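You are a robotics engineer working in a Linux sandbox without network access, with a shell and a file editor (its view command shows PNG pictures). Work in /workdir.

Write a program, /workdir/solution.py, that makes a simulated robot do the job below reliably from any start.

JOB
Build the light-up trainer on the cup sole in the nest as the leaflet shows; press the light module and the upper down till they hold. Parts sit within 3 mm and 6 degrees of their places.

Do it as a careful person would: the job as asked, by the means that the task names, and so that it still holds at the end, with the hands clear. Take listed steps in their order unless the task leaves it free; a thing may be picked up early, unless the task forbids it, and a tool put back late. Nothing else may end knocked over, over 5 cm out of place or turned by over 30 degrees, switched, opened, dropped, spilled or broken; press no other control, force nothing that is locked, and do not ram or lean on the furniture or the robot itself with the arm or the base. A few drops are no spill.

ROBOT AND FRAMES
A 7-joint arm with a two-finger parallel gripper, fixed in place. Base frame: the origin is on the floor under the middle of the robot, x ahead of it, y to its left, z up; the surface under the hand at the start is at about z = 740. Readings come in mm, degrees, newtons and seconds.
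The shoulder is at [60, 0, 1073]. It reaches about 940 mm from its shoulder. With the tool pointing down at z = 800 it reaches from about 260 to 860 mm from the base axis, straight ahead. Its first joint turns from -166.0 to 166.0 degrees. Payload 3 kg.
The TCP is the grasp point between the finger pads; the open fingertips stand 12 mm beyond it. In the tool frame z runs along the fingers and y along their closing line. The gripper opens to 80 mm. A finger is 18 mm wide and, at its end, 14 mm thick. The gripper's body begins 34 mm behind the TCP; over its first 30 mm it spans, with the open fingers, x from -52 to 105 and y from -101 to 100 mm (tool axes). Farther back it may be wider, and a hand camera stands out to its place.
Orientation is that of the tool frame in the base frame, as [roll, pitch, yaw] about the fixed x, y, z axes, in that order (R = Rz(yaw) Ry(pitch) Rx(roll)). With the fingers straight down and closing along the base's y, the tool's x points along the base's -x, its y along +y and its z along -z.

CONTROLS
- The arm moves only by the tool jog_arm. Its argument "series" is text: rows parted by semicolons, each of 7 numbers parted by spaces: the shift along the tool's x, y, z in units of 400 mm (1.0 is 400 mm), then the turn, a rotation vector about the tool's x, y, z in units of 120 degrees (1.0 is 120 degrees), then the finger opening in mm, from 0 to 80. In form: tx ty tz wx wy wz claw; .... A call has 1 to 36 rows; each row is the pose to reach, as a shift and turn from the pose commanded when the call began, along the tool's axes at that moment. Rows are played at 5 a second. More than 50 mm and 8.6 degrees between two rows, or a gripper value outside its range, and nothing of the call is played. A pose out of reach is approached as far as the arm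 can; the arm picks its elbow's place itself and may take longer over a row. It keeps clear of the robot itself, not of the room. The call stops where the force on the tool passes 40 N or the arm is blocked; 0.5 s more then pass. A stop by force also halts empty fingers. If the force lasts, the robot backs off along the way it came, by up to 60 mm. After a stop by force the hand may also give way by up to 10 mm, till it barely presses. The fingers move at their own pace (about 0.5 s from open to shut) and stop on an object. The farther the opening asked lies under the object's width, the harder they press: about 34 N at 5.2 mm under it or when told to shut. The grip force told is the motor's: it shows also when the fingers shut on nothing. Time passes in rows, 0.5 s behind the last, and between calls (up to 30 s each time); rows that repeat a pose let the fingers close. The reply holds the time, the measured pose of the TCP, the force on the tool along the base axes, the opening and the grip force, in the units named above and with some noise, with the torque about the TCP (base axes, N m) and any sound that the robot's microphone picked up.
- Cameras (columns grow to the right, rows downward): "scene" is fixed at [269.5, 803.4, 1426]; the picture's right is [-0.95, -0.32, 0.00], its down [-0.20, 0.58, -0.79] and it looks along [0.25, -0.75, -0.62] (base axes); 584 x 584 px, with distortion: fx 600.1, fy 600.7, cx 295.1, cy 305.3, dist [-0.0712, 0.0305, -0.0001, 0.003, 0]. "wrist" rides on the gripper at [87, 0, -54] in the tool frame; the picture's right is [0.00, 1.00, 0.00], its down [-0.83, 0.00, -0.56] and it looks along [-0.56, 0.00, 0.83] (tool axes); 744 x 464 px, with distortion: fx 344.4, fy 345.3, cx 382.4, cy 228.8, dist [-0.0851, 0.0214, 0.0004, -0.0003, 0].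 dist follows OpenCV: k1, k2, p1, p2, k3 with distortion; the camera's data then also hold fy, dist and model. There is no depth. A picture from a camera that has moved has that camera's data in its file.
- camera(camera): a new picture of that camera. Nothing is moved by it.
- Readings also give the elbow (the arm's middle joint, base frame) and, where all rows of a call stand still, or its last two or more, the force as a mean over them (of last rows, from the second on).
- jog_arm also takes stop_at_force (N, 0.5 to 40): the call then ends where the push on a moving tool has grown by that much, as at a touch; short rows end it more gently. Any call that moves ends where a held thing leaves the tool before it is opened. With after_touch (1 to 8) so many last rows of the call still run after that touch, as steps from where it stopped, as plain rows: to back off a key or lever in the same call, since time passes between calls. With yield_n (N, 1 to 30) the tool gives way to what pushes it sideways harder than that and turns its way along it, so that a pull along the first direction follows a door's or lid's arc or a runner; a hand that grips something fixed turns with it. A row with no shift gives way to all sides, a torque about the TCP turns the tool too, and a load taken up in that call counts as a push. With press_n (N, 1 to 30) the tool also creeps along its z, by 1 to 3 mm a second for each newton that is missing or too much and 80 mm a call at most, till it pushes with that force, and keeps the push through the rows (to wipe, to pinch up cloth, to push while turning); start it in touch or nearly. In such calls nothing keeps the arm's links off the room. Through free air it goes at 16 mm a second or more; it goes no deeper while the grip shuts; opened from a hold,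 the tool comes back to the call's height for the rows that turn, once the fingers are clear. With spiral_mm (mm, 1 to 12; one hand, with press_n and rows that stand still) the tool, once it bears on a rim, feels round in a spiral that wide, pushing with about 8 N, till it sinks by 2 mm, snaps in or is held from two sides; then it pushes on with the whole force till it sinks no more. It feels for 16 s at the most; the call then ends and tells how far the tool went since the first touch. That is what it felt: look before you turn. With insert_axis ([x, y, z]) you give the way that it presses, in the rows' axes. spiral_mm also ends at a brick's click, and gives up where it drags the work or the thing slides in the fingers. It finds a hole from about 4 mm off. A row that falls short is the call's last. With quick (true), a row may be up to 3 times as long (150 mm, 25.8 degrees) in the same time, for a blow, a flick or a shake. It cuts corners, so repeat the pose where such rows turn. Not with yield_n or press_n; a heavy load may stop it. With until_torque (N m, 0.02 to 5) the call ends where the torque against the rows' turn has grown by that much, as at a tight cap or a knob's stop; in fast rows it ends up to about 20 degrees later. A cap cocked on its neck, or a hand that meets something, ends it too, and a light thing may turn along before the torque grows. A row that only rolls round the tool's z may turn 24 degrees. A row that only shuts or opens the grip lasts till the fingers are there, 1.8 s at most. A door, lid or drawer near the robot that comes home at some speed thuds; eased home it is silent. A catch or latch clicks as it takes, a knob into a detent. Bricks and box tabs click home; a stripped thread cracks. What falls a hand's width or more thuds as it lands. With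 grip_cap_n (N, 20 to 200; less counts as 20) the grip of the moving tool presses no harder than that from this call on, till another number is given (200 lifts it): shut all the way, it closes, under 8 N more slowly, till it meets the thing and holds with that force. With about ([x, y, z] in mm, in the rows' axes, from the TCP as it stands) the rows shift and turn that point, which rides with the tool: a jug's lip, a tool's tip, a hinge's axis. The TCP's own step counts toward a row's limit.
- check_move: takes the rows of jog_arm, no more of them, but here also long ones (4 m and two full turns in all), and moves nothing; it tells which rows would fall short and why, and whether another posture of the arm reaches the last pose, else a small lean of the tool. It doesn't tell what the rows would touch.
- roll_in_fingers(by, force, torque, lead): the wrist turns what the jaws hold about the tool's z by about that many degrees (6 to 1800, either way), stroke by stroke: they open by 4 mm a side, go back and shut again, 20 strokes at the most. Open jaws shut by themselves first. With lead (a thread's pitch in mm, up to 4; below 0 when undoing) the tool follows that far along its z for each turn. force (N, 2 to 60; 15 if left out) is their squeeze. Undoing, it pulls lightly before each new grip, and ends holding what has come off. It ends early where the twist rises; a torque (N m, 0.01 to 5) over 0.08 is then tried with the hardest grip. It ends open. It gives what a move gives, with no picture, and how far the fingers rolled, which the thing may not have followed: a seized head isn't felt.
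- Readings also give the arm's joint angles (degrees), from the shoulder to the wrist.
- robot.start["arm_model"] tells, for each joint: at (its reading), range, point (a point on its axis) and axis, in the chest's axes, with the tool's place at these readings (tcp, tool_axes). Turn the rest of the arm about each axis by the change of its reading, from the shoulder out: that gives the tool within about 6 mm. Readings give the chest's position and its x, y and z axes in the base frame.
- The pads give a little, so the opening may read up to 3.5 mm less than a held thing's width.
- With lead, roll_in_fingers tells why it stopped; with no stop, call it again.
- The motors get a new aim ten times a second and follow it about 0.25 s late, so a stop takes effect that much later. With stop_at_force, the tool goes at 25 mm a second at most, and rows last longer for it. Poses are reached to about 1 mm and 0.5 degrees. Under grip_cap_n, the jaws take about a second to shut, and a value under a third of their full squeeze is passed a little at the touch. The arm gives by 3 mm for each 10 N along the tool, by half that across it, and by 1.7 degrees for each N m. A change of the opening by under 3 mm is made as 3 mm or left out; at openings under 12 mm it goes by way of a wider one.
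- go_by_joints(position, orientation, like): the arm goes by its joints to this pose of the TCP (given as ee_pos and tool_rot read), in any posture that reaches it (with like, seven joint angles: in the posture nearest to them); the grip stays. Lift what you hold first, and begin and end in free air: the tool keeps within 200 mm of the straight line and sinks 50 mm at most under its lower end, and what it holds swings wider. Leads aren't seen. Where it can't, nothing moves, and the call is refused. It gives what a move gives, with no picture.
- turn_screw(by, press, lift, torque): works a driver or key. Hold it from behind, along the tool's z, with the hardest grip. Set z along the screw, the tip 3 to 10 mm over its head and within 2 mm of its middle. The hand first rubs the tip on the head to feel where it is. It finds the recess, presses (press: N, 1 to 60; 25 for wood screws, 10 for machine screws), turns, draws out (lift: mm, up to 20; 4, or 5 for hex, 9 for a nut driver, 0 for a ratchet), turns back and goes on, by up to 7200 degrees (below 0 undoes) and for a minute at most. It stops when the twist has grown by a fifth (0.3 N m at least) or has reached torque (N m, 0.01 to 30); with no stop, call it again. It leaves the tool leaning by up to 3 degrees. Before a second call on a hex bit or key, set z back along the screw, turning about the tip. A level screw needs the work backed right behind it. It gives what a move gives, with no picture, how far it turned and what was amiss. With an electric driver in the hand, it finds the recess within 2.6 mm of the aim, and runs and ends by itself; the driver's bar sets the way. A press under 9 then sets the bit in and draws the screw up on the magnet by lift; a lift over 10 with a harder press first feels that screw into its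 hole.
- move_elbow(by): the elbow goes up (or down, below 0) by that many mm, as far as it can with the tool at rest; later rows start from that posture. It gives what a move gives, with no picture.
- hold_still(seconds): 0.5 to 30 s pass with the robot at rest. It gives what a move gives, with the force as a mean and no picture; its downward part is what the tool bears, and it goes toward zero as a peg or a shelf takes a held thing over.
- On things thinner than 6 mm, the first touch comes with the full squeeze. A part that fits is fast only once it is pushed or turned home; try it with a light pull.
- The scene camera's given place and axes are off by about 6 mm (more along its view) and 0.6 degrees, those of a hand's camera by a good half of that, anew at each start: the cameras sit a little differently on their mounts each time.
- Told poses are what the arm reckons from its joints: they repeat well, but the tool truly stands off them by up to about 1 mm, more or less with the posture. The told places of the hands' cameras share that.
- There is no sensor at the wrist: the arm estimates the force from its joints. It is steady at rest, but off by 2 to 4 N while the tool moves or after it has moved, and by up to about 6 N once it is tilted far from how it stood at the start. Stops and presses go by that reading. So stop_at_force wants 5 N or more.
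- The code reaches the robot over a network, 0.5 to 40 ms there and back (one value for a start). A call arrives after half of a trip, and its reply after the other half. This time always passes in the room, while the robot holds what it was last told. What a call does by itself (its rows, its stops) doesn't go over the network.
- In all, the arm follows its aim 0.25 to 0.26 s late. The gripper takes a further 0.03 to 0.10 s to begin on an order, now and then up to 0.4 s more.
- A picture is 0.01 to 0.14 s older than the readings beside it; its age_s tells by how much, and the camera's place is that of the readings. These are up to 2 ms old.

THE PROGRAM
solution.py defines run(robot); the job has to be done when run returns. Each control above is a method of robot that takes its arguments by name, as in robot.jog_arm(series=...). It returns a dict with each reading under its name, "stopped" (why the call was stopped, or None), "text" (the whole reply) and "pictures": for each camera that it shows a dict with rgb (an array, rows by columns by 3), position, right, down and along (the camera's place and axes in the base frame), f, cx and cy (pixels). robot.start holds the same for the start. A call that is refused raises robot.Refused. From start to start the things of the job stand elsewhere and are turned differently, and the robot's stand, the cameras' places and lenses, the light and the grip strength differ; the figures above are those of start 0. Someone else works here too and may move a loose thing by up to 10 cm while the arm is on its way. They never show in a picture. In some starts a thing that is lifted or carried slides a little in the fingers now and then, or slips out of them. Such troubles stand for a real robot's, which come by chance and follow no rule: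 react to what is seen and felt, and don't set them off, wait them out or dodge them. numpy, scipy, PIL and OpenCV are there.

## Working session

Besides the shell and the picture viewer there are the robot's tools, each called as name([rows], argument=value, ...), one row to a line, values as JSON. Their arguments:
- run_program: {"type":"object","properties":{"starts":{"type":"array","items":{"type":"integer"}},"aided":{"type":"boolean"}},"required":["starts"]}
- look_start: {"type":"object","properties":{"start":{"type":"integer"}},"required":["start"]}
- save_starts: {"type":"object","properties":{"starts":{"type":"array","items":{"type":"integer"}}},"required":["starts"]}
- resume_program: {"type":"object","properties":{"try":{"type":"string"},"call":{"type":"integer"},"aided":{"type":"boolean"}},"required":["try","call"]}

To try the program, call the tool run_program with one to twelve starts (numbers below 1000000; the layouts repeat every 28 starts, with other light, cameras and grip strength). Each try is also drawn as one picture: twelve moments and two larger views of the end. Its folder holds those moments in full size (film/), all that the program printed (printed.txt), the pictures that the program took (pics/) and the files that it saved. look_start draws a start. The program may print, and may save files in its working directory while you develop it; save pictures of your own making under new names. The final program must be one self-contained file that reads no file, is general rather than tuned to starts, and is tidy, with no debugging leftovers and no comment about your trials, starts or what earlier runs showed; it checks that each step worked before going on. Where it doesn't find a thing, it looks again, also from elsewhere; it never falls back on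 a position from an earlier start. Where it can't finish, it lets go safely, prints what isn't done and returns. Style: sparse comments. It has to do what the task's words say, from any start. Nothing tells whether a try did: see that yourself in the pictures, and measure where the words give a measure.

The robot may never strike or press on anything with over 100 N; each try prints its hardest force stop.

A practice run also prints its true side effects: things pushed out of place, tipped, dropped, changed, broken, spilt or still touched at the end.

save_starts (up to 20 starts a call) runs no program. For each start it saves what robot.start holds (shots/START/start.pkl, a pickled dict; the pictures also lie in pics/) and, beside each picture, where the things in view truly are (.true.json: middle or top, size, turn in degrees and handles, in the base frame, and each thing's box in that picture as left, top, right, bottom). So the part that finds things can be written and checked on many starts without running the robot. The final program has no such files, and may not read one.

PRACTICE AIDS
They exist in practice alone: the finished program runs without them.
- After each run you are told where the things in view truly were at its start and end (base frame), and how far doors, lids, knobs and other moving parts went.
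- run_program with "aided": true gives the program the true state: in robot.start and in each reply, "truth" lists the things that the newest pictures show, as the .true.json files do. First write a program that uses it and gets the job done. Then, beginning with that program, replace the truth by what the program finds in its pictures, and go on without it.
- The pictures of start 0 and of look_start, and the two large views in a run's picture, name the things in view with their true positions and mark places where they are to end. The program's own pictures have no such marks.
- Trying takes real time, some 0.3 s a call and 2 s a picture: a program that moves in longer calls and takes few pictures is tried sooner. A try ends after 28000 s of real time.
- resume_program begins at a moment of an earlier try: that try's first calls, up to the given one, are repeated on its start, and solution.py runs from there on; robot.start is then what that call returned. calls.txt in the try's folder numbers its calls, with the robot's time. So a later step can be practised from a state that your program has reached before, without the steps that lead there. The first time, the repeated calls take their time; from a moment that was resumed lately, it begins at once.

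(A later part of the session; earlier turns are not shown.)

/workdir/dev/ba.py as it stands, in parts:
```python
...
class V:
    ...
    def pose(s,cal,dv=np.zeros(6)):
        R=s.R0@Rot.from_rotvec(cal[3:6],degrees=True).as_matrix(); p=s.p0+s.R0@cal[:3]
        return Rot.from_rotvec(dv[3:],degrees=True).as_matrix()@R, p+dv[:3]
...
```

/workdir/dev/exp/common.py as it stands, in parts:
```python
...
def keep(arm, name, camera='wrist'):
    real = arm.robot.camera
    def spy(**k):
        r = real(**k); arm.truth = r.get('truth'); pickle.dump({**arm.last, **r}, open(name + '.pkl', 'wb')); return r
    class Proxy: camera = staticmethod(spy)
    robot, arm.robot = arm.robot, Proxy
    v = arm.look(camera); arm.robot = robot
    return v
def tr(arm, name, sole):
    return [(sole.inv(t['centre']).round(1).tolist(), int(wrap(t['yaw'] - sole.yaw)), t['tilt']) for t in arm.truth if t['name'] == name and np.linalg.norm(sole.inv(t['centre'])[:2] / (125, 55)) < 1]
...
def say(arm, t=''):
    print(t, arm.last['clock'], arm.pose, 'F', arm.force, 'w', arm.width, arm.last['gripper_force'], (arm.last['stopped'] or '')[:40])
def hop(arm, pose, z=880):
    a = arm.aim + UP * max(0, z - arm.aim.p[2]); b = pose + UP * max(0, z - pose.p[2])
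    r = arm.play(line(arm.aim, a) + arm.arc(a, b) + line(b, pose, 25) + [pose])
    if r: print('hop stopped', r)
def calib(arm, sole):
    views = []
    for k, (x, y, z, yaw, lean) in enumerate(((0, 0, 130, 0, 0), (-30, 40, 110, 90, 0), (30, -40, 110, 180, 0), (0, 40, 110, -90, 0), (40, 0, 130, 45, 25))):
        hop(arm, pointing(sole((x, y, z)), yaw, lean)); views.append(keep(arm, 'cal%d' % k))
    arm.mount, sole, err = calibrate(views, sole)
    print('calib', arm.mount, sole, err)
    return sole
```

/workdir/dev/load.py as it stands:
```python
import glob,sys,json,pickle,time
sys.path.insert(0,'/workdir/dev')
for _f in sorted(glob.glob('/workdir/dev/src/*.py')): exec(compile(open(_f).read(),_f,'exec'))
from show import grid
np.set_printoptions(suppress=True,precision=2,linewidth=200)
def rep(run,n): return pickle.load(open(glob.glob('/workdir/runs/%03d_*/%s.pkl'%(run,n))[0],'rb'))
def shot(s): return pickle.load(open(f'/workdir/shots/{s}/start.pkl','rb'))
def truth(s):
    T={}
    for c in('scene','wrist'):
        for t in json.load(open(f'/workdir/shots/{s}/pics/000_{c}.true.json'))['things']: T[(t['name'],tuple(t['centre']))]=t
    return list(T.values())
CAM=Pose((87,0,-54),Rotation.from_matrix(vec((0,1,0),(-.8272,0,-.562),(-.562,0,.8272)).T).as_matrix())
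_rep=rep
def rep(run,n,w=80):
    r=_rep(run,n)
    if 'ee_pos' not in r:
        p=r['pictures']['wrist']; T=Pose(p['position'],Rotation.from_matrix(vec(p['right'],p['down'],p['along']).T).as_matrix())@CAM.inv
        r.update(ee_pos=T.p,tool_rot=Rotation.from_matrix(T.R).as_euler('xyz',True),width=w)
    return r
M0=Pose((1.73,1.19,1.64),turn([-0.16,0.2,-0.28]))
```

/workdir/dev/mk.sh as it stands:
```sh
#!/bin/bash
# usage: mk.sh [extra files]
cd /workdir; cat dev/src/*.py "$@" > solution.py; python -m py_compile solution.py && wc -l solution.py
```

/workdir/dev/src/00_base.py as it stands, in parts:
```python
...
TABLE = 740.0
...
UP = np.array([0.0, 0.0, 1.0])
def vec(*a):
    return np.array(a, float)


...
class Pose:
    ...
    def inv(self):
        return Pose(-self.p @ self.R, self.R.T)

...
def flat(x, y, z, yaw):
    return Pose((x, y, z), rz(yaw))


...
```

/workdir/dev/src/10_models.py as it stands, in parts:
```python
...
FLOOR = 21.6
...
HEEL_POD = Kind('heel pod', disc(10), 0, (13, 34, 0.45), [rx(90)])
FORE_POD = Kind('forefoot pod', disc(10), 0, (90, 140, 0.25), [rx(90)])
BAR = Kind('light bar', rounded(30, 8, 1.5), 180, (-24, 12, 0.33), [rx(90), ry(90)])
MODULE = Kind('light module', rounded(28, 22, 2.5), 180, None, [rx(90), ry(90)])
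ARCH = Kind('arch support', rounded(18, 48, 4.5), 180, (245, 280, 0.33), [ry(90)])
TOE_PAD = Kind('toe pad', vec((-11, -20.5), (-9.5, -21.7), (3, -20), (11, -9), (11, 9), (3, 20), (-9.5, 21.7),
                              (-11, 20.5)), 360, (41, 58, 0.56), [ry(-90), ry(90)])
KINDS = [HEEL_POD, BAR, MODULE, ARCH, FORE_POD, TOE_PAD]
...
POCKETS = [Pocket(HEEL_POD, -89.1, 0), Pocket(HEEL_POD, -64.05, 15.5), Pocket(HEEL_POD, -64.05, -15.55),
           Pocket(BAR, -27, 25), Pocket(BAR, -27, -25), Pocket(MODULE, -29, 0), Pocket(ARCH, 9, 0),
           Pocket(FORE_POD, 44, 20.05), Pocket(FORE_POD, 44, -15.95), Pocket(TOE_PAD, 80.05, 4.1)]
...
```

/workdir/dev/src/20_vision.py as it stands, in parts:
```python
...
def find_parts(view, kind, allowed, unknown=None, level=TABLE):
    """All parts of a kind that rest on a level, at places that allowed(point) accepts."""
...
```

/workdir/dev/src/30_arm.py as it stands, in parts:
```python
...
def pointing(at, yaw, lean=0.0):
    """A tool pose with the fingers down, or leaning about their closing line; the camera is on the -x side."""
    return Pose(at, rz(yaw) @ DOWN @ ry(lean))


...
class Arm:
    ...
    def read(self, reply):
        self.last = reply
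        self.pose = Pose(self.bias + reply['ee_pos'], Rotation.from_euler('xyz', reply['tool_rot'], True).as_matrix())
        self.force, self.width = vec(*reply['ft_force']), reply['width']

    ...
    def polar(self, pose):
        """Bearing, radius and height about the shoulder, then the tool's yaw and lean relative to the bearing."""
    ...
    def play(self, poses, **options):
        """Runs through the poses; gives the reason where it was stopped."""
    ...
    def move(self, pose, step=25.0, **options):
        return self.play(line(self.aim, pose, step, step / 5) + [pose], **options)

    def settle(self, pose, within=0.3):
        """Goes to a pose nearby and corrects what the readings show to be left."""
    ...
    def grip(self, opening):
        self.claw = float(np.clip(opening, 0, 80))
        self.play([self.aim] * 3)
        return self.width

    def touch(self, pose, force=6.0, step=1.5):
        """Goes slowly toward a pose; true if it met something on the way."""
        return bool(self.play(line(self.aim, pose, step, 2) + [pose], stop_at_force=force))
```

```bash
cd /workdir; cat dev/exp/e3.py dev/exp/e4.py dev/exp/e6.py dev/exp/e8.py; cat dev/v.py dev/show.py dev/t15.py; cat dev/layouts.txt | head -80
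```

```text
def run(robot):
    arm = Arm(robot)
    sole = calib(arm, flat(610, 48, TABLE + FLOOR, -90))
    tip = lambda: sole.inv(arm.pose((0, 0, 12)))
    jobs = [(HEEL_POD, (715, -16), 0, 0, 0), (HEEL_POD, (791, -176), 1, 105, 0), (HEEL_POD, (521, -209), 2, 75, 0),
            (BAR, (589, -125), 3, 90, 3), (BAR, (489, -314), 4, 90, 3), (MODULE, (481, 123), 5, 90, 0),
            (ARCH, (769, -222), 6, 90, 0), (FORE_POD, (468, -222), 7, 90, 0), (FORE_POD, (645, -246), 8, 90, 0), (TOE_PAD, (741, 45), 9, 90, 0)]
    for n, (kind, xy, k, close, off) in enumerate(jobs):
        pocket = POCKETS[k]
        arm.claw = 60
        hop(arm, pointing((*xy, 820), 0))
        v = keep(arm, 'pre%d' % n)
        part = min(find_parts(v, kind, lambda p: np.linalg.norm(p[:2] - xy) < 110), key=lambda p: np.linalg.norm(p.pose.p[:2] - xy))
        if not kind.period: part.pose = flat(*part.pose.p, -90)
        G0 = pointing((3 if k == 0 else 0, -off * np.sign(pocket.at[1]), 7.5 - 3.7 + 12), close)
        at = pocket.at + ((15, 0) if k == 0 else 0)
        S = sole @ flat(*at, 7.5, 0)
        opts = [(P, G) for G in (G0, G0 @ flat(0, 0, 0, 180)) for P in ([part.pose, part.pose @ flat(0, 0, 0, 180)] if kind.period != 360 else [part.pose])]
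        P, G = min(opts, key=lambda o: max(abs(arm.polar(o[0] @ o[1])[3] - 45), abs(arm.polar(S @ o[1])[3] - 45)))
        w = np.ptp((G.inv(kind.points))[:, 1])
        arm.claw = w + 14
        T = P @ G
        hop(arm, T + 25 * UP, 820); arm.settle(T); arm.grip(w - 7); say(arm, kind.name)
        held = arm.pose.inv @ P; held.p[1] = 0
        T = Pose((S @ held.inv).p, (S @ G).R)
        hop(arm, T + 35 * UP, 840)
        keep(arm, 'hov%d' % n)
        arm.move(T + 3 * UP)
        arm.touch(T - 9 * UP, 6); print(' err', sole.R.T @ (arm.pose.p - T.p), 'tip', tip())
        arm.grip(w + 2)
        arm.move(T + 45 * UP)
        keep(arm, 'post%d' % n); print(' ', tr(arm, kind.name, sole))
        if k == 0:
            arm.grip(0)
            P = sole @ Pose((at[0] + 10 + 9 + 3, 0, 14), G.R)
            arm.move(P + 25 * UP); arm.move(P)
            arm.touch(sole @ Pose((pocket.at[0] + 19, 0, 14), G.R), 6, 1); say(arm, ' pushed'); print(tip())
            keep(arm, 'pushed'); print(' ', tr(arm, kind.name, sole))
            arm.move(P); arm.move(P + 45 * UP)
        if kind is MODULE:
            arm.grip(0); P = sole @ Pose((*at, 12), G.R)
            arm.move(P + 20 * UP); arm.touch(P, 6); print(' tip', tip())
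            for f in (10, 15, 20, 25, 30):
                arm.play([arm.aim] * 6, press_n=f); print(' press', f, tip(), arm.force, [l for l in arm.last['text'].split('\n') if 'sound' in l or 'click' in l])

            arm.move(P + 50 * UP); keep(arm, 'pressed'); print(' ', tr(arm, kind.name, sole))
    arm.grip(60); hop(arm, pointing(sole((0, 0, 130)), 0)); keep(arm, 'end'); 
    for kind in KINDS: print(kind.name, tr(arm, kind.name, sole))
def exact(arm, pose):
    arm.move(pose); off = np.zeros(3)
    for k in range(6):
        e = arm.pose.p - pose.p
        if np.linalg.norm(e[:2]) < 0.3: break
        off -= 0.6 * e
        arm.play([pose + off + 2.5 * UP, pose + off, pose + off])
    return k
def run(robot):
    arm = Arm(robot)
    sole = calib(arm, flat(610, 48, TABLE + FLOOR, -90))
    tip = lambda: sole.inv(arm.pose((0, 0, 12)))
    G, held, w = pick(arm, FORE_POD, (468, -222), 90, 'pre', 3.7)
    S = min([sole @ flat(*POCKETS[8].at, 7.5, a) for a in (0, 180)], key=lambda s: abs(arm.polar(s @ G)[3] - 45))
    T = Pose((S @ held.inv).p, (S @ G).R)
    hop(arm, T + 30 * UP, 840)
    for d in ((0, 0), (1, 0), (0, 1), (-1, 0), (0, -1), (1.6, 0), (0, 1.6), (-1.6, 0), (0, -1.6), (2.5, 0), (0, -2.5)):
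        k = exact(arm, T + sole.R @ vec(*d, 11.7)); e = sole.R.T @ (arm.pose.p - T.p)
        arm.grip(w + 6); arm.move(T + 45 * UP); keep(arm, 'x'); a = tr(arm, 'forefoot pod', sole)
        b = ''
        if a[0][2] > 2 or a[0][0][2] > 2:
            arm.grip(0); arm.move(T + 12 * UP); arm.touch(T - 5 * UP); arm.move(T + 45 * UP); keep(arm, 'x'); b = tr(arm, 'forefoot pod', sole)
        print(d, k, e, a, b)
        arm.claw = w + 6; arm.move(T + 10 * UP); arm.settle(T - 7 * UP); arm.grip(w - 7); arm.move(T + 12 * UP)
    arm.grip(w + 6)
    G, held, w = pick(arm, HEEL_POD, (715, -16), 0, 'pre', 3.7)
    S = min([sole @ flat(*POCKETS[0].at, 7.5, a) for a in (0, 180)], key=lambda s: abs(arm.polar(s @ G)[3] - 45))
    T = Pose((S @ held.inv).p, (S @ G).R)
    hop(arm, T + 30 * UP, 840)
    k = exact(arm, T + 12.5 * UP); e = sole.R.T @ (arm.pose.p - T.p); say(arm)
    keep(arm, 'before')
    arm.grip(w + 4); arm.move(T + 45 * UP); keep(arm, 'after'); print(k, e, tr(arm, 'heel pod', sole))
def run(robot):
    arm = Arm(robot)
    sole = calib(arm, flat(610, 48, TABLE + FLOOR, -90))
    tip = lambda: sole.inv(arm.pose((0, 0, 12)))
    R = (sole @ pointing((0, 0, 0), 0)).R
    at = lambda x, y, z: Pose(sole((x, y, z + 12)), R)
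    xy = (715, -16)
    for n, o in enumerate((7, 8, 8.7, 9.5, 7.3)):
        arm.claw = 60
        hop(arm, Pose((*xy, 820), R), 820)
        v = keep(arm, 'pre')
        part = min(find_parts(v, HEEL_POD, lambda p: True), key=lambda p: np.linalg.norm(p.pose.p[:2] - xy)); xy = part.pose.p[:2]
        P = flat(*part.pose.p, -90); G = pointing((o, 0, 15.5), 0)
        arm.claw = 34; hop(arm, P @ G + 25 * UP, 800); arm.settle(P @ G); o = (P.inv @ arm.pose).p[0]; arm.grip(13)
        w = arm.width; arm.move(arm.aim + 40 * UP); v = keep(arm, 'h%d' % n)
        print('offset', o, w, arm.width, part.pose, [t for t in arm.truth if t['name'] == 'heel pod' and t['centre'][2] > 760])
        if n < 4:
            arm.move(P @ G); arm.grip(34); arm.move(arm.aim + 30 * UP)
    hop(arm, at(-68, 0, 45), 830); keep(arm, 'hov')
    arm.move(at(-74, 0, 12.5))
    arm.touch(at(-86, 0, 12.5), 5.5, 1.5); say(arm, 'back'); print(tip()); keep(arm, 'back'); print(tr(arm, 'heel pod', sole))
    P = arm.pose + sole.R[:, 0] * 0.8
    arm.touch(P - 7 * UP, 6); say(arm, 'down'); print(tip()); keep(arm, 'down'); print(tr(arm, 'heel pod', sole))
    arm.grip(19.6); say(arm, 'open'); keep(arm, 'open'); print(tr(arm, 'heel pod', sole))
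    arm.move(arm.aim + sole.R @ vec(14, 0, 0), 4); say(arm)
    arm.move(arm.aim + 30 * UP); keep(arm, 'after'); print(tr(arm, 'heel pod', sole), tr(arm, 'cup sole', sole))
    arm.grip(0); arm.move(at(-86, 0, 18)); arm.touch(at(-86, 0, 4), 7); print(tip()); arm.move(at(-80, 0, 40)); keep(arm, 'after2'); print(tr(arm, 'heel pod', sole), tr(arm, 'cup sole', sole))
def upper_truth(arm):
    return [t for t in arm.truth if t['name'] == 'lasted upper']
def weigh(arm, t):
    arm.read(arm.robot.hold_still(seconds=1.5)); print(t, arm.last.get('mean force'), arm.last['torque'], arm.width)
def cone_grip(phi, z=56):
    # tool z into the shoe, leaning phi from the shoe's -z toward -y; camera on the +y side
    return Pose((-65, 0, z), rx(-phi) @ rz(-90) @ DOWN)
def run(robot):
    arm = Arm(robot); arm.mount = Pose((1.9, 1.1, 1.6), turn([-0.2, 0.2, -0.3]))
    U = Pose((433, -196, 774), rz(153) @ ry(-4.6) @ rx(96))
    G = cone_grip(48, 57)
    print(U @ G, arm.posture(U @ G)[0])
    arm.claw = 80
    hop(arm, U @ G @ Pose((0, 0, -60)), 880); keep(arm, 'a')
    arm.touch(U @ G, 8, 4); say(arm); keep(arm, 'b')
    arm.grip(0); say(arm); keep(arm, 'c'); print(upper_truth(arm))
    body = box(-105, 105, -40, 40, -58, -20)
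    path = []
    for f in np.linspace(0, 1, 25):
        P = Pose(U.p, rz(153) @ ry(-4.6 * (1 - f)) @ rx(96 * (1 - f)))
        P = P + UP * (TABLE + 12 - P(body)[:, 2].min() - (1 - f) * 10)
        path.append(P @ G)
    print(arm.posture(path[-1])[0])
    arm.play(line(arm.aim, path[0], 5) + path[1:13]); keep(arm, 'd'); print(upper_truth(arm))
    arm.play(path[13:] + path[-1:]); say(arm); keep(arm, 'e'); print(upper_truth(arm)); print(arm.last['joint angles'])
    arm.touch(arm.aim - 20 * UP, 9, 2); say(arm); keep(arm, 'f'); print(upper_truth(arm))
    arm.grip(80); arm.move(arm.aim @ Pose((0, 0, -60))); keep(arm, 'g'); print(upper_truth(arm))
    c = vec(*upper_truth(arm)[0]['centre'])
    n = 0
    for yaw in (-110, -65, -20, 25, 70, 115, 160):
        for lean, dist in ((34, 250), (-10, 270), (-30, 260)):
            R = pointing((0, 0, 0), yaw, lean).R
            C = Pose(R=R) @ CAMERA
            P = Pose(c - dist * C.R[:, 2] - C.p, R)
            if arm.room(P, 80, [Solid(box(-120, 120, -120, 120, -60, 62) + c)]) > 10:
                hop(arm, P, 940); keep(arm, 'up%02d' % n); n += 1
    print(n)
exec(open('/workdir/dev/load.py').read())
run=int(sys.argv[1]); names=sys.argv[2].split(','); cols=int(sys.argv[3]) if len(sys.argv)>3 else 2
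crop=eval(sys.argv[4]) if len(sys.argv)>4 else (0,744,0,464); s=float(sys.argv[5]) if len(sys.argv)>5 else 1
ims=[]
for n in names:
    r=_rep(run,n); im=list(r['pictures'].values())[0]['rgb'][crop[2]:crop[3],crop[0]:crop[1]].copy()
    im=cv2.resize(im,None,fx=s,fy=s,interpolation=cv2.INTER_CUBIC if s>1 else cv2.INTER_AREA)
    cv2.putText(im,n,(4,14),0,0.5,(255,0,0)); ims.append(im)
grid(ims,cols,'dev/a.png')
import cv2,pickle,numpy as np,sys,glob
def L(run,n):
    return pickle.load(open('%s/%s.pkl'%(run,n),'rb'))['pictures']['wrist']
def grid(ims,cols,out,s=1):
    ims=list(ims)
    H=max(i.shape[0] for i in ims); W=max(i.shape[1] for i in ims)
    ims=[cv2.copyMakeBorder(i,0,H-i.shape[0],0,W-i.shape[1],cv2.BORDER_CONSTANT) for i in ims]
    while len(ims)%cols: ims.append(ims[0]*0)
    g=np.vstack([np.hstack(ims[i:i+cols]) for i in range(0,len(ims),cols)])
    if s!=1: g=cv2.resize(g,None,fx=s,fy=s,interpolation=cv2.INTER_CUBIC if s>1 else cv2.INTER_AREA)
    cv2.imwrite(out,g[:,:,::-1] if g.ndim==3 else g)
exec(open('/workdir/dev/load.py').read())
M=Pose((1.9, 1.1, 1.6), turn([-0.2, 0.2, -0.3]))
V=[View(rep(18,'up%02d'%k),'wrist',M) for k in range(16)]
U=flat(443,-183,740,153)
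def rect(v,F,half,mm):
    im=np.dstack([v.from_above(v.pic['rgb'][:,:,k],F,half,mm) for k in range(3)])
    return np.uint8(np.nan_to_num(im))[::-1].copy()
def gridded(im,half,mm,o=(0,0),st=10):
    for x in range(-200,200,st):
        c=int(round((x-o[0]+half[0])/mm)); 
        if 0<=c<im.shape[1]: im[::3,c]=(255,255,0); cv2.putText(im,str(x),(c+1,10),0,0.33,(255,0,0))
    for y in range(-200,200,st):
        r=int(round((half[1]-y+o[1])/mm))
        if 0<=r<im.shape[0]: im[r,::3]=(255,255,0); cv2.putText(im,str(y),(1,r-1),0,0.33,(255,0,0))
    return im
if __name__=='__main__':
  ims=[]
  for z,x in ((115,-65),(28,75)):
    a=[rect(V[k],U@flat(x,0,z,0),(48,42),0.16) for k in (0,2,4,5,8,11)]
    ims.append(gridded(np.uint8(np.mean(a,0)),(48,42),0.16,(x,0)))
  a=[rect(V[k],U@flat(75,0,22,0),(48,42),0.16) for k in (0,2,4,5,8,11,1,3,6,7)]
  ims.append(gridded(np.uint8(np.mean(a,0)),(48,42),0.16,(75,0)))
  for k,y in ((10,30),(9,30),(1,-30)):
    ims.append(gridded(rect(V[k],U@Pose((0,y,55),rx(90)),(120,65),0.4),(120,65),0.4,(0,55),20))
  grid(ims,3,'dev/a.png')
0 [346.4, -339.9, 1021.0] [180.0, 0.0, 180.0] [-47.8, -14.1, -2.1, 142.1, -0.6, 52.0, -49.4] [-0.1, 0.2, 1072.9] [ 269.5  803.4 1426. ] (584, 584, 3) (464, 744, 3) 344.4
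     arch support [769.0, -222.0, 747.0] [18.0, 48.0, 15.0] -67.0 0 [740.0, 755.0] 
     forefoot pod [468.0, -222.0, 747.0] [20.0, 20.0, 15.0] -56.0 0 [740.0, 755.0] 
     forefoot pod [645.0, -246.0, 747.0] [20.0, 20.0, 15.0] -31.0 0 [740.0, 755.0] 
     heel pod [521.0, -209.0, 747.0] [20.0, 20.0, 15.0] 138.0 0 [740.0, 755.0] 
     heel pod [715.0, -16.0, 747.0] [20.0, 20.0, 15.0] -103.0 0 [740.0, 755.0] 
     heel pod [791.0, -176.0, 747.0] [20.0, 20.0, 15.0] 96.0 0 [740.0, 755.0] 
     lasted upper [675.0, 348.0, 774.0] [218.0, 83.0, 116.0] 114.0 96 [718.0, 830.0] 
     light bar [489.0, -314.0, 747.0] [30.0, 8.0, 15.0] -155.0 0 [740.0, 755.0] 
     light bar [589.0, -125.0, 747.0] [30.0, 8.0, 15.0] 85.0 0 [740.0, 755.0] 
     light module [481.0, 123.0, 747.0] [28.0, 22.0, 15.0] 67.0 0 [740.0, 755.0] 
     midsole [471.0, 299.0, 744.0] [215.0, 81.0, 8.0] 91.0 0 [740.0, 748.0] 
     side ring [549.0, -560.0, 750.0] [200.0, 62.0, 20.0] -92.0 0 [740.0, 760.0] 
     toe pad [741.0, 45.0, 748.0] [22.0, 43.0, 15.0] 159.0 0 [740.0, 755.0] 
1 [209.8, 339.7, 1080.5] [180.0, 0.0, -179.9] [65.3, -32.0, 0.9, 148.4, 0.5, 63.6, 65.7] [-0.2, 0.0, 1073.0] [ 690.7 -500.4 1698.6] (584, 584, 3) (464, 744, 3) 344.4
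     arch support [652.0, 508.0, 747.0] [18.0, 48.0, 15.0] -173.0 0 [740.0, 755.0] 
     cup sole [470.0, 465.0, 766.0] [230.0, 96.0, 36.0] -45.0 0 [748.0, 784.0] 
     forefoot pod [477.0, 623.0, 747.0] [20.0, 20.0, 15.0] -59.0 0 [740.0, 755.0] 
     forefoot pod [640.0, 293.0, 747.0] [20.0, 20.0, 15.0] 76.0 0 [740.0, 755.0] 
     heel pod [431.0, 391.0, 747.0] [20.0, 20.0, 15.0] -7.0 0 [740.0, 755.0] 
     heel pod [584.0, 587.0, 747.0] [20.0, 20.0, 15.0] -174.0 0 [740.0, 755.0] 
     heel pod [597.0, 372.0, 747.0] [20.0, 20.0, 15.0] 144.0 0 [740.0, 755.0] 
     lasted upper [299.0, 783.0, 774.0] [218.0, 83.0, 116.0] 159.0 96 [718.0, 830.0] 
     light bar [409.0, 345.0, 747.0] [30.0, 8.0, 15.0] 162.0 0 [740.0, 755.0] 
     light bar [597.0, 158.0, 747.0] [30.0, 8.0, 15.0] -170.0 0 [740.0, 755.0] 
     light module [516.0, 289.0, 747.0] [28.0, 22.0, 15.0] -69.0 0 [740.0, 755.0] 
     midsole [235.0, 435.0, 744.0] [215.0, 81.0, 8.0] 156.0 0 [740.0, 748.0] 
     toe pad [746.0, 433.0, 748.0] [22.0, 43.0, 15.0] 11.0 0 [740.0, 755.0] 
2 [372.7, 310.4, 1020.3] [-180.0, 0.0, 180.0] [44.1, -14.6, 0.7, 142.8, 0.2, 51.8, 44.6] [-0.0, -0.0, 1073.1] [ 766.8 -458.2 1891.9] (584, 584, 3) (464, 744, 3) 344.4
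     arch support [812.0, 348.0, 747.0] [18.0, 48.0, 15.0] 97.0 0 [740.0, 755.0] 
     cup sole [540.0, 394.0, 766.0] [230.0, 96.0, 36.0] -45.0 0 [748.0, 784.0] 
     forefoot pod [663.0, 150.0, 747.0] [20.0, 20.0, 15.0] -36.0 0 [740.0, 755.0] 
     forefoot pod [700.0, 360.0, 747.0] [20.0, 20.0, 15.0] 128.0 0 [740.0, 755.0] 
     heel pod [438.0, 263.0, 747.0] [20.0, 20.0, 15.0] 116.0 0 [740.0, 755.0] 
     heel pod [718.0, 314.0, 747.0] [20.0, 20.0, 15.0] 145.0 0 [740.0, 755.0] 
     heel pod [771.0, 217.0, 747.0] [20.0, 20.0, 15.0] -154.0 0 [740.0, 755.0] 
     lasted upper [620.0, 528.0, 774.0] [218.0, 83.0, 116.0] 116.0 96 [718.0, 830.0] 
     light bar [506.0, 165.0, 747.0] [30.0, 8.0, 15.0] -37.0 0 [740.0, 755.0] 
     light bar [604.0, 148.0, 747.0] [30.0, 8.0, 15.0] 104.0 0 [740.0, 755.0] 
     light module [649.0, 277.0, 747.0] [28.0, 22.0, 15.0] -166.0 0 [740.0, 755.0] 
     midsole [396.0, 741.0, 744.0] [215.0, 81.0, 8.0] -120.0 0 [740.0, 748.0] 
     toe pad [820.0, 84.0, 748.0] [22.0, 43.0, 15.0] -103.0 0 [740.0, 755.0] 
3 [378.9, 224.2, 1066.0] [180.0, 0.0, -180.0] [36.0, -27.5, -0.9, 147.2, -0.5, 60.4, 35.5] [0.0, 0.0, 1073.2] [ 204.9 -768.2 1838. ] (584, 584, 3) (464, 744, 3) 344.4
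     arch support [526.0, -229.0, 747.0] [18.0, 48.0, 15.0] 73.0 0 [740.0, 755.0] 
     cup sole [611.0, 47.0, 766.0] [230.0, 96.0, 36.0] -90.0 0 [748.0, 784.0] 
     forefoot pod [475.0, 134.0, 747.0] [20.0, 20.0, 15.0] 78.0 0 [740.0, 755.0] 
     forefoot pod [746.0, 48.0, 747.0] [20.0, 20.0, 15.0] 25.0 0 [740.0, 755.0] 
     heel pod [452.0, 39.0, 747.0] [20.0, 20.0, 15.0] -115.0 0 [740.0, 755.0] 
     heel pod [765.0, -264.0, 747.0] [20.0, 20.0, 15.0] 73.0 0 [740.0, 755.0] 
     heel pod [826.0, -256.0, 747.0] [20.0, 20.0, 15.0] -33.0 0 [740.0, 755.0] 
     lasted upper [828.0, 422.0, 774.0] [218.0, 83.0, 116.0] 149.0 96 [718.0, 830.0] 
     light bar [417.0, -355.0, 747.0] [30.0, 8.0, 15.0] -146.0 0 [740.0, 755.0] 
     light bar [739.0, -210.0, 747.0] [30.0, 8.0, 15.0] 105.0 0 [740.0, 755.0] 
     light module [693.0, -157.0, 747.0] [28.0, 22.0, 15.0] 69.0 0 [740.0, 755.0] 
     midsole [533.0, 383.0, 744.0] [215.0, 81.0, 8.0] 18.0 0 [740.0, 748.0] 
     toe pad [677.0, -219.0, 748.0] [22.0, 43.0, 15.0] -67.0 0 [740.0, 755.0] 
4 [196.7, 347.9, 1094.8] [-180.0, 0.0, 180.0] [67.7, -32.1, 0.8, 146.4, 0.4, 65.7, 68.1] [0.0, -0.1, 1073.1] [ 492.5  285.9 1698.9] (584, 584, 3) (464, 744, 3) 344.4
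     arch support [340.0, 650.0, 747.0] [18.0, 48.0, 15.0] 33.0 0 [740.0, 755.0] 
     cup sole [54.0, 611.0, 766.0] [230.0, 96.0, 36.0] 0.0 0 [748.0, 784.0] 
     forefoot pod [213.0, 490.0, 747.0] [20.0, 20.0, 15.0] -166.0 0 [740.0, 755.0] 
     forefoot pod [239.0, 537.0, 747.0] [20.0, 20.0, 15.0] -94.0 0 [740.0, 755.0] 
     heel pod [264.0, 656.0, 747.0] [20.0, 20.0, 15.0] 64.0 0 [740.0, 755.0] 
     heel pod [267.0, 407.0, 747.0] [20.0, 20.0, 15.0] 119.0 0 [740.0, 755.0] 
     heel pod [431.0, 628.0, 747.0] [20.0, 20.0, 15.0] 8.0 0 [740.0, 755.0] 
     lasted upper [-335.0, 560.0, 774.0] [218.0, 83.0, 116.0] -151.0 96 [718.0, 830.0] 
     light bar [84.0, 695.0, 747.0] [30.0, 8.0, 15.0] -116.0 0 [740.0, 755.0] 
     light bar [202.0, 779.0, 747.0] [30.0, 8.0, 15.0] -16.0 0 [740.0, 755.0] 
     light module [315.0, 379.0, 747.0] [28.0, 22.0, 15.0] 20.0 0 [740.0, 755.0] 
     midsole [40.0, 433.0, 744.0] [215.0, 81.0, 8.0] -12.0 0 [740.0, 748.0] 
     toe pad [-43.0, 753.0, 748.0] [22.0, 43.0, 15.0] -106.0 0 [740.0, 755.0] 
5 [216.8, -376.0, 1056.6] [180.0, 0.0, 180.0] [-66.2, -23.5, -1.1, 145.3, -0.5, 58.3, -67.0] [-0.1, -0.1, 1073.0] [ 586.3  432.9 1502.9] (584, 584, 3) (464, 744, 3) 344.4
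     arch support [366.0, -766.0, 747.0] [18.0, 48.0, 15.0] 131.0 0 [740.0, 755.0] 
     cup sole [465.0, -399.0, 766.0] [230.0, 96.0, 36.0] -135.0 0 [748.0, 784.0] 
     forefoot pod [326.0, -486.0, 747.0] [20.0, 20.0, 15.0] 40.0 0 [740.0, 755.0] 
     forefoot pod [365.0, -344.0, 747.0] [20.0, 20.0, 15.0] -127.0 0 [740.0, 755.0] 
     heel pod [323.0, -265.0, 747.0] [20.0, 20.0, 15.0] 163.0 0 [740.0, 755.0] 
     heel pod [418.0, -301.0, 747.0] [20.0, 20.0, 15.0] 129.0 0 [740.0, 755.0] 
     heel pod [573.0, -458.0, 747.0] [20.0, 20.0, 15.0] 50.0 0 [740.0, 755.0] 
     lasted upper [875.0, -332.0, 774.0] [218.0, 83.0, 116.0] 142.0 96 [718.0, 830.0] 
     light bar [312.0, -321.0, 747.0] [30.0, 8.0, 15.0] 175.0 0 [740.0, 755.0] 
```

View /workdir/start0/pics/000_scene.png

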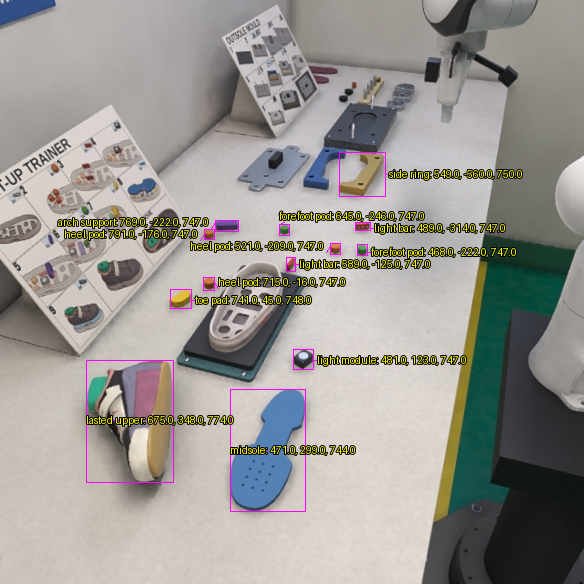

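View /workdir/start0/pics/000_wrist.png

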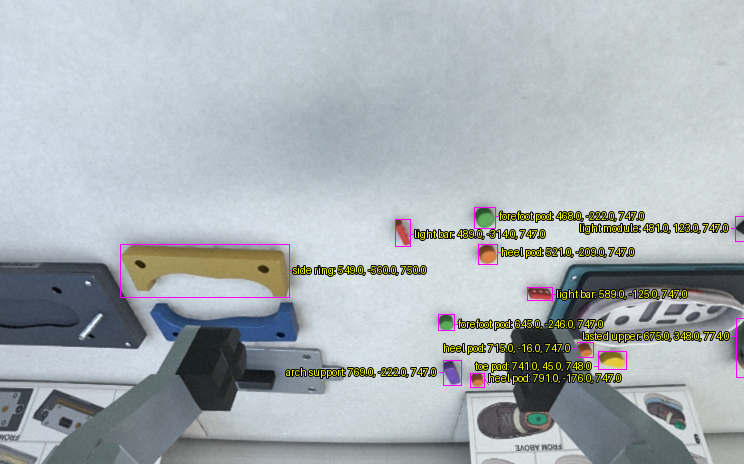

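```bash
cd /workdir; tail -5 runs/018_start0/calls.txt | cut -c1-200; cat runs/018_start0/printed.txt | cut -c1-300 | head -30; ls runs/018_start0; python - <<'E'
exec(open('/workdir/dev/load.py').read())
r=_rep(18,'up15')
for t in r['truth']: print(t)
print(r['text'][:1500])
E
```

```text
236 349.6 s camera
237 352.3 s jog_arm
238 352.3 s camera
239 354.2 s jog_arm
240 354.2 s camera
(516.0 -174.7 762.8 | 173.1 -47.8 -111.9) [ -8.26  36.08   0.   120.43 -52.27  60.25 -31.19]
 295.4 (517.0 -174.6 763.1 | 173.4 -47.9 -112.0) F [-2.4  1.4  1. ] w 80.0 0.0 
 296.8 (517.1 -174.6 763.2 | 173.3 -47.9 -112.0) F [-1.9  0.8  1.1] w 61.1 33.6 
[{'name': 'lasted upper', 'centre': [434.0, -197.0, 774.0], 'size': [218.0, 83.0, 116.0], 'yaw': 152.0, 'tilt': 96, 'foot_top_z': [718.0, 830.0]}]
[ -41.27   18.94    0.    129.87   55.06   61.47 -145.16]
[{'name': 'lasted upper', 'centre': [437.0, -192.0, 812.0], 'size': [218.0, 83.0, 116.0], 'yaw': 154.0, 'tilt': 39, 'foot_top_z': [737.0, 888.0]}]
 303.5 (491.8 -225.7 868.0 | -179.6 47.7 -116.7) F [ 1.4 -1.2 -4.2] w 60.8 34.3 
[{'name': 'lasted upper', 'centre': [439.0, -190.0, 809.0], 'size': [218.0, 83.0, 116.0], 'yaw': 154.0, 'tilt': 9, 'foot_top_z': [744.0, 874.0]}]
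[-95.0, 30.8, 54.5, 132.7, 30.0, 46.1, -129.2]
 305.3 (492.2 -225.7 861.5 | 179.5 47.8 -117.3) F [ 0.2  0.5 -2.8] w 60.8 34.3 stopped in row 6: the force on the tool 
[{'name': 'lasted upper', 'centre': [439.0, -189.0, 803.0], 'size': [218.0, 83.0, 116.0], 'yaw': 154.0, 'tilt': 9, 'foot_top_z': [739.0, 867.0]}]
[{'name': 'lasted upper', 'centre': [443.0, -183.0, 798.0], 'size': [218.0, 83.0, 116.0], 'yaw': 153.0, 'tilt': 0, 'foot_top_z': [740.0, 855.0]}]
16
a.pkl
b.pkl
c.pkl
calls.txt
d.pkl
e.pkl
f.pkl
film
film.png
g.pkl
pics
printed.txt
solution.py
up00.pkl
up01.pkl
up02.pkl
up03.pkl
up04.pkl
up05.pkl
up06.pkl
up07.pkl
up08.pkl
up09.pkl
up10.pkl
up11.pkl
up12.pkl
up13.pkl
up14.pkl
up15.pkl
{'name': 'heel pod', 'centre': [610.0, 135.0, 766.0], 'size': [20.0, 20.0, 15.0], 'yaw': -104.0, 'tilt': 42, 'foot_top_z': [753.0, 780.0]}
{'name': 'heel pod', 'centre': [625.0, 111.0, 762.0], 'size': [20.0, 20.0, 15.0], 'yaw': 99.0, 'tilt': 0, 'foot_top_z': [755.0, 770.0]}
{'name': 'heel pod', 'centre': [595.0, 111.0, 762.0], 'size': [20.0, 20.0, 15.0], 'yaw': 138.0, 'tilt': 0, 'foot_top_z': [755.0, 770.0]}
{'name': 'forefoot pod', 'centre': [630.0, 3.0, 762.0], 'size': [20.0, 20.0, 15.0], 'yaw': -54.0, 'tilt': 0, 'foot_top_z': [755.0, 770.0]}
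{'name': 'forefoot pod', 'centre': [594.0, 2.0, 762.0], 'size': [20.0, 20.0, 15.0], 'yaw': -32.0, 'tilt': 0, 'foot_top_z': [755.0, 770.0]}
{'name': 'light bar', 'centre': [635.0, 74.0, 762.0], 'size': [30.0, 8.0, 15.0], 'yaw': 90.0, 'tilt': 0, 'foot_top_z': [755.0, 770.0]}
{'name': 'light bar', 'centre': [585.0, 73.0, 762.0], 'size': [30.0, 8.0, 15.0], 'yaw': -90.0, 'tilt': 0, 'foot_top_z': [755.0, 770.0]}
{'name': 'arch support', 'centre': [610.0, 38.0, 762.0], 'size': [18.0, 48.0, 15.0], 'yaw': -90.0, 'tilt': 0, 'foot_top_z': [755.0, 770.0]}
{'name': 'toe pad', 'centre': [614.0, -33.0, 762.0], 'size': [22.0, 43.0, 15.0], 'yaw': -90.0, 'tilt': 0, 'foot_top_z': [755.0, 770.0]}
{'name': 'midsole', 'centre': [471.0, 299.0, 744.0], 'size': [215.0, 81.0, 8.0], 'yaw': 91.0, 'tilt': 0, 'foot_top_z': [740.0, 748.0]}
{'name': 'light module', 'centre': [610.0, 76.0, 763.0], 'size': [28.0, 22.0, 15.0], 'yaw': 90.0, 'tilt': 0, 'foot_top_z': [755.0, 770.0]}
{'name': 'lasted upper', 'centre': [443.0, -183.0, 798.0], 'size': [218.0, 83.0, 116.0], 'yaw': 153.0, 'tilt': 0, 'foot_top_z': [740.0, 855.0]}
{'name': 'cup sole', 'centre': [611.0, 46.0, 766.0], 'size': [230.0, 96.0, 36.0], 'yaw': -90.0, 'tilt': 0, 'foot_top_z': [748.0, 784.0]}
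{'name': 'side ring', 'centre': [549.0, -560.0, 750.0], 'size': [200.0, 62.0, 20.0], 'yaw': -92.0, 'tilt': 0, 'foot_top_z': [740.0, 760.0]}
{'name': 'leaflet', 'centre': [932.0, 23.0, 873.0], 'size': [420.0, 193.0, 265.0], 'yaw': -90.0, 'tilt': 0, 'foot_top_z': [740.0, 1005.0]}
taken
```

View /workdir/runs/018_start0/film.png

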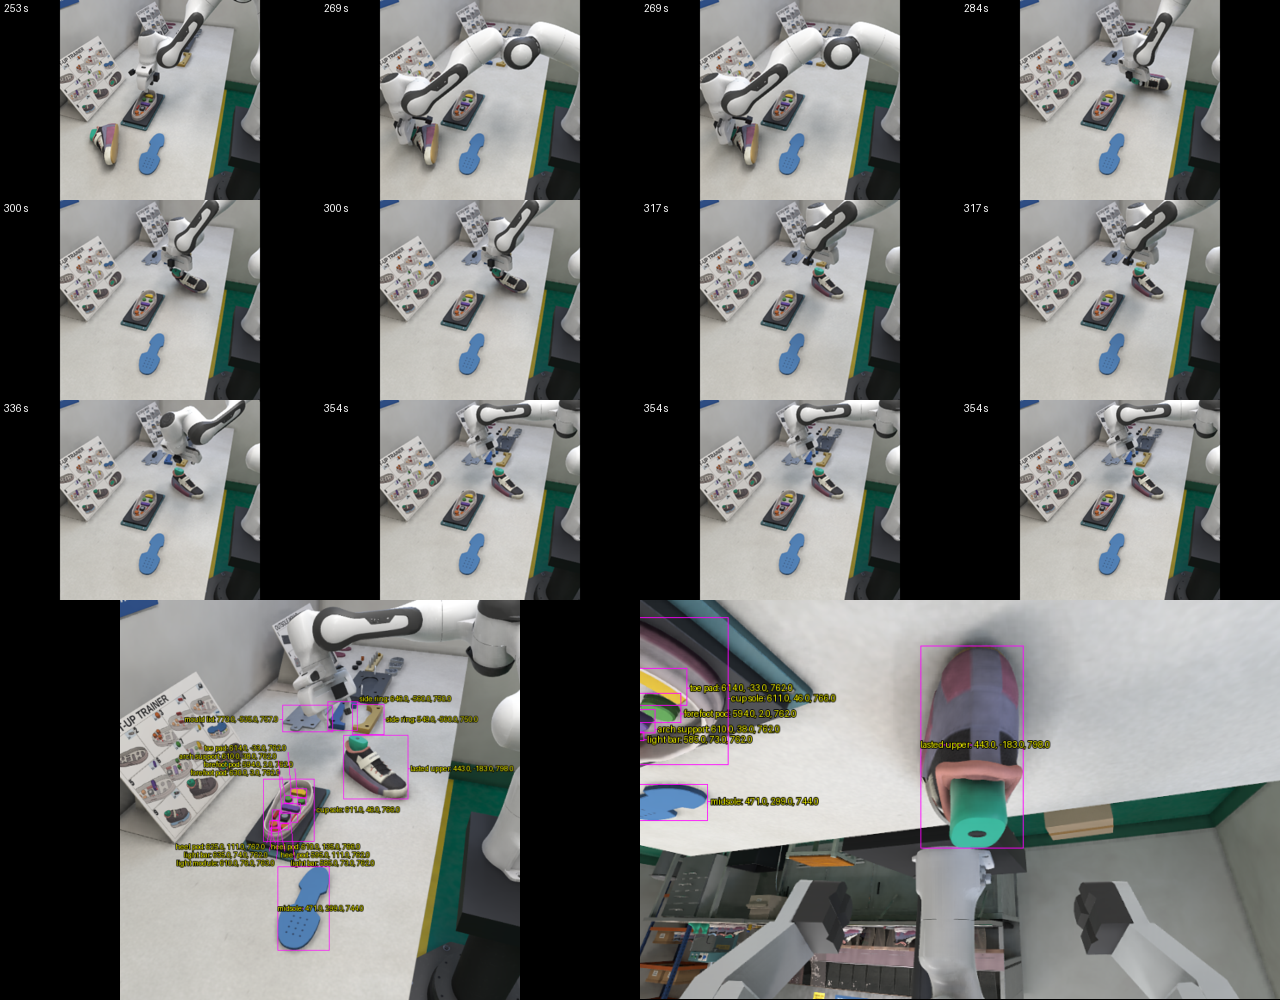

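```bash
cd /workdir; cat > dev/exp/e9.py <<'E'
def exact(arm, pose, within=0.3):
    arm.move(pose); off = np.zeros(3)
    for k in range(6):
        e = arm.pose.p - pose.p
        if np.linalg.norm(e[:2]) < within: break
        off -= 0.6 * e
        arm.play([pose + off + 2.5 * UP, pose + off, pose + off])
    return k
def run(robot):
    arm = Arm(robot)
    sole = calib(arm, flat(610, 48, TABLE + FLOOR, -90))
    tip = lambda: sole.inv(arm.pose((0, 0, 12)))
    R = (sole @ pointing((0, 0, 0), 0)).R
    at = lambda x, y, z: Pose(sole((x, y, z + 12)), R)
    xy = (715, -16)
    arm.claw = 60
    hop(arm, Pose((*xy, 820), R), 820)
    v = keep(arm, 'pre')
    part = min(find_parts(v, HEEL_POD, lambda p: True), key=lambda p: np.linalg.norm(p.pose.p[:2] - xy)); xy = part.pose.p[:2]
    P = flat(*part.pose.p, -90); G = pointing((7.8, 0, 15.5), 0)
    arm.claw = 34; hop(arm, P @ G + 25 * UP, 800); exact(arm, P @ G); o = (P.inv @ arm.pose).p[0]; arm.grip(13); print('offset', o)
    hop(arm, at(-68, 0, 45), 830); keep(arm, 'hov')
    arm.move(at(-74, 0, 12.5))
    arm.touch(at(-86, 0, 12.5), 5.5, 1.5); say(arm, 'back'); print(tip())
    P = arm.pose + sole.R[:, 0] * 0.8
    arm.touch(P - 7 * UP, 6); say(arm, 'down'); print(tip())
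    arm.grip(19.6)
    arm.move(arm.aim + sole.R @ vec(14, 0, 0), 4)
    arm.move(arm.aim + 30 * UP); keep(arm, 'after'); print(tr(arm, 'heel pod', sole), tr(arm, 'cup sole', sole))
    arm.grip(0); arm.move(at(-86, 0, 18)); arm.touch(at(-86, 0, 4), 7); print(tip()); arm.move(at(-80, 0, 40)); keep(arm, 'after2'); print(tr(arm, 'heel pod', sole), tr(arm, 'cup sole', sole))
    jobs = [(HEEL_POD, (791, -176), 1, 105, 0), (HEEL_POD, (521, -209), 2, 75, 0),
            (BAR, (589, -125), 3, 90, 3), (BAR, (489, -314), 4, 90, 3), (MODULE, (481, 123), 5, 90, 0),
            (ARCH, (769, -222), 6, 90, 0), (FORE_POD, (468, -222), 7, 90, 0), (FORE_POD, (645, -246), 8, 90, 0), (TOE_PAD, (741, 45), 9, 90, 0)]
    for n, (kind, xy, k, close, off) in enumerate(jobs):
        pocket = POCKETS[k]
        arm.claw = 60
        hop(arm, pointing((*xy, 820), 0))
        v = keep(arm, 'pre%d' % n)
        part = min(find_parts(v, kind, lambda p: np.linalg.norm(p[:2] - xy) < 110), key=lambda p: np.linalg.norm(p.pose.p[:2] - xy))
        if not kind.period: part.pose = flat(*part.pose.p, -90)
        G0 = pointing((0, -off * np.sign(pocket.at[1]), 7.5 - 3.7 + 12), close)
        S = sole @ flat(*pocket.at, 7.5, 0)
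        opts = [(P, G) for G in (G0, G0 @ flat(0, 0, 0, 180)) for P in ([part.pose, part.pose @ flat(0, 0, 0, 180)] if kind.period != 360 else [part.pose])]
        P, G = min(opts, key=lambda o: max(abs(arm.polar(o[0] @ o[1])[3] - 45), abs(arm.polar(S @ o[1])[3] - 45)))
        w = np.ptp((G.inv(kind.points))[:, 1])
        arm.claw = w + 14
        T = P @ G
        hop(arm, T + 25 * UP, 820); arm.settle(T); arm.grip(w - 7); say(arm, kind.name)
        held = arm.pose.inv @ P; held.p[1] = 0
        T = Pose((S @ held.inv).p, (S @ G).R)
        hop(arm, T + 35 * UP, 840)
        keep(arm, 'hov%d' % n)
        arm.move(T + 3 * UP)
        arm.touch(T - 9 * UP, 6); print(' err', sole.R.T @ (arm.pose.p - T.p), 'tip', tip())
        arm.grip(w + 2)
        arm.move(T + 45 * UP)
        keep(arm, 'post%d' % n); print(' ', tr(arm, kind.name, sole))
        if kind is MODULE:
            arm.grip(0); P = sole @ Pose((*pocket.at, 12), G.R)
            arm.move(P + 20 * UP); arm.touch(P, 6); print(' tip', tip())
            for f in (10, 15, 20, 25, 30):
                arm.play([arm.aim] * 6, press_n=f); print(' press', f, tip(), arm.force, arm.last.keys() if f == 10 else '', arm.last['text'] if f in (15, 20) else '')
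            arm.move(P + 50 * UP); keep(arm, 'pressed'); print(' ', tr(arm, kind.name, sole))
    arm.grip(60); hop(arm, pointing(sole((0, 0, 130)), 0)); keep(arm, 'end'); 
    for kind in KINDS: print(kind.name, tr(arm, kind.name, sole))
E
dev/mk.sh dev/exp/common.py dev/exp/e9.py
```

```text
829 solution.py
```

run_program(starts=[0], aided=true)

```text
start 0: the program ran to its end; ended at 269 s after 182 calls; force stops 0; side effects: none; picture: runs/019_start0/film.png
truly, at the start (base frame, mm): heel pod middle [715.0, -16.0, 747.0], turned -103.0 degrees; heel pod middle [791.0, -176.0, 747.0], turned 96.0 degrees; heel pod middle [521.0, -209.0, 747.0], turned 138.0 degrees; forefoot pod middle [468.0, -222.0, 747.0], turned -56.0 degrees; forefoot pod middle [645.0, -246.0, 747.0], turned -31.0 degrees; light bar middle [589.0, -125.0, 747.0], turned 85.0 degrees; light bar middle [489.0, -314.0, 747.0], turned -155.0 degrees; arch support middle [769.0, -222.0, 747.0], turned -67.0 degrees; toe pad middle [741.0, 45.0, 748.0], turned 159.0 degrees; midsole middle [471.0, 299.0, 744.0], turned 91.0 degrees; light module middle [481.0, 123.0, 747.0], turned 67.0 degrees; lasted upper middle [675.0, 348.0, 774.0], turned 114.0 degrees; side ring middle [549.0, -560.0, 750.0], turned -92.0 degrees
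truly, at the end (base frame, mm): heel pod middle [610.0, 137.0, 762.0], turned -101.0 degrees; heel pod middle [811.0, -93.0, 747.0], turned 99.0 degrees; heel pod middle [594.0, 111.0, 762.0], turned 140.0 degrees; forefoot pod middle [630.0, 4.0, 762.0], turned -55.0 degrees; forefoot pod middle [594.0, 4.0, 762.0], turned -31.0 degrees; light bar middle [635.0, 75.0, 762.0], turned 90.0 degrees; light bar middle [585.0, 74.0, 762.0], turned -89.0 degrees; arch support middle [610.0, 39.0, 762.0], turned -90.0 degrees; toe pad middle [615.0, -32.0, 762.0], turned -89.0 degrees; midsole middle [471.0, 299.0, 744.0], turned 91.0 degrees; light module middle [610.0, 77.0, 763.0], turned 90.0 degrees; lasted upper middle [675.0, 348.0, 774.0], turned 114.0 degrees; cup sole middle [611.0, 47.0, 766.0], turned -90.0 degrees; leaflet middle [932.0, 23.0, 873.0], turned -90.0 degrees
0.43  10.08]
 press 10 [-29.1    0.77   9.88] [-3.7 -0.4  9.3] dict_keys(['stopped', 'text', 'clock', 'ee_pos', 'tool_rot', 'ft_force', 'mean force', 'torque', 'width', 'gripper_force', 'joint angles', 'elbow', "joints allow a turn about the tool's z of", 'chest position', 'chest axes', 'truth', 'pictures']) 
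 press 15 [-28.9    1.27   9.68] [-5.8 -0.6 15.8]  clock: 169.8
ee_pos: [611.3, 76.2, 783.1]
tool_rot: [-180.0, 0.1, -179.6]
ft_force: [-5.8, -0.6, 15.8]
mean force: [-5.53, -0.49, 14.7]
torque: [0.04, -0.12, -0.02]
width: 0.0
gripper_force: 26.2
joint angles: [-2.2, 31.0, 9.1, 124.3, -11.0, 25.4, 15.2]
elbow: [293.1, 4.0, 1302.0]
joints allow a turn about the tool's z of: [150.0, -260.0]
chest position: [-0.5, 0.2, 1072.9]
chest axes: [[1.0, 0.0, 0.0004], [0.0, 1.0, 0.0], [-0.0004, 0.0, 1.0]]
 press 20 [-29.     1.07   8.88] [-7.3  0.  20.5]  clock: 171.5
ee_pos: [611.1, 76.3, 782.3]
tool_rot: [-180.0, 0.1, -179.6]
ft_force: [-7.3, 0.0, 20.5]
mean force: [-7.64, -0.26, 19.25]
torque: [-0.05, -0.06, -0.07]
width: 0.0
gripper_force: 26.9
joint angles: [-2.1, 31.2, 9.0, 124.2, -11.1, 25.3, 15.3]
elbow: [294.1, 3.9, 1301.0]
joints allow a turn about the tool's z of: [150.0, -260.0]
chest position: [-0.6, 0.1, 1072.9]
chest axes: [[1.0, 0.0, 0.0005], [0.0, 1.0, 0.0001], [-0.0005, -0.0001, 1.0]]
heard: snap
 press 25 [-28.9    1.17   8.78] [-9.3 -0.6 25.1]  
 press 30 [-28.88   1.17   8.78] [-10.7  -2.8  29.7]  
  [([-28.3, 0.2, 1.5], 179, 0)]
arch support 188.4 (770.1 -221.4 763.5 | 179.7 -0.1 -157.0) F [-0.9  1.3  1.5] w 16.6 34.8 
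 err [ 0.16  0.31 -0.19] tip [ 9.26  0.76 11.28]
  [([9.7, 0.2, 0.5], 0, 0)]
forefoot pod 208.4 (468.3 -222.2 763.2 | 180.0 0.3 179.7) F [-0.5 -0.4 -0.6] w 17.6 34.0 
 err [ 0.27  0.16 -7.74] tip [44.22 20.41  3.48]
  [([43.7, 20.2, 0.5], 34, 0)]
forefoot pod 228.5 (645.0 -245.5 763.5 | 179.9 0.3 180.0) F [-0.8  0.9  1.1] w 17.6 33.9 
 err [-0.37 -0.28 -7.89] tip [ 43.66 -15.9    3.56]
  [([43.7, 20.2, 0.5], 34, 0), ([43.7, -15.8, 0.5], 57, 0)]
toe pad 250.4 (741.3 44.8 763.9 | 179.5 0.0 -110.8) F [-0.8  0.7  0. ] w 19.8 32.3 
 err [-0.41  0.03 -7.58] tip [79.5   4.68  4.35]
  [([79.7, 5.2, 0.5], 0, 0)]
heel pod [([-89.3, 0.3, 0.5], -11, 0), ([-63.3, -15.8, 0.5], -130, 0)]
light bar [([-27.3, 25.2, 0.5], 179, 0), ([-26.3, -24.8, 0.5], 0, 0)]
light module [([-29.3, 0.2, 1.5], 179, 0)]
arch support [([8.7, 0.2, 0.5], 0, 0)]
forefoot pod [([43.7, 20.2, 0.5], 34, 0), ([43.7, -15.8, 0.5], 58, 0)]
toe pad [([79.7, 5.2, 0.5], 0, 0)]
```

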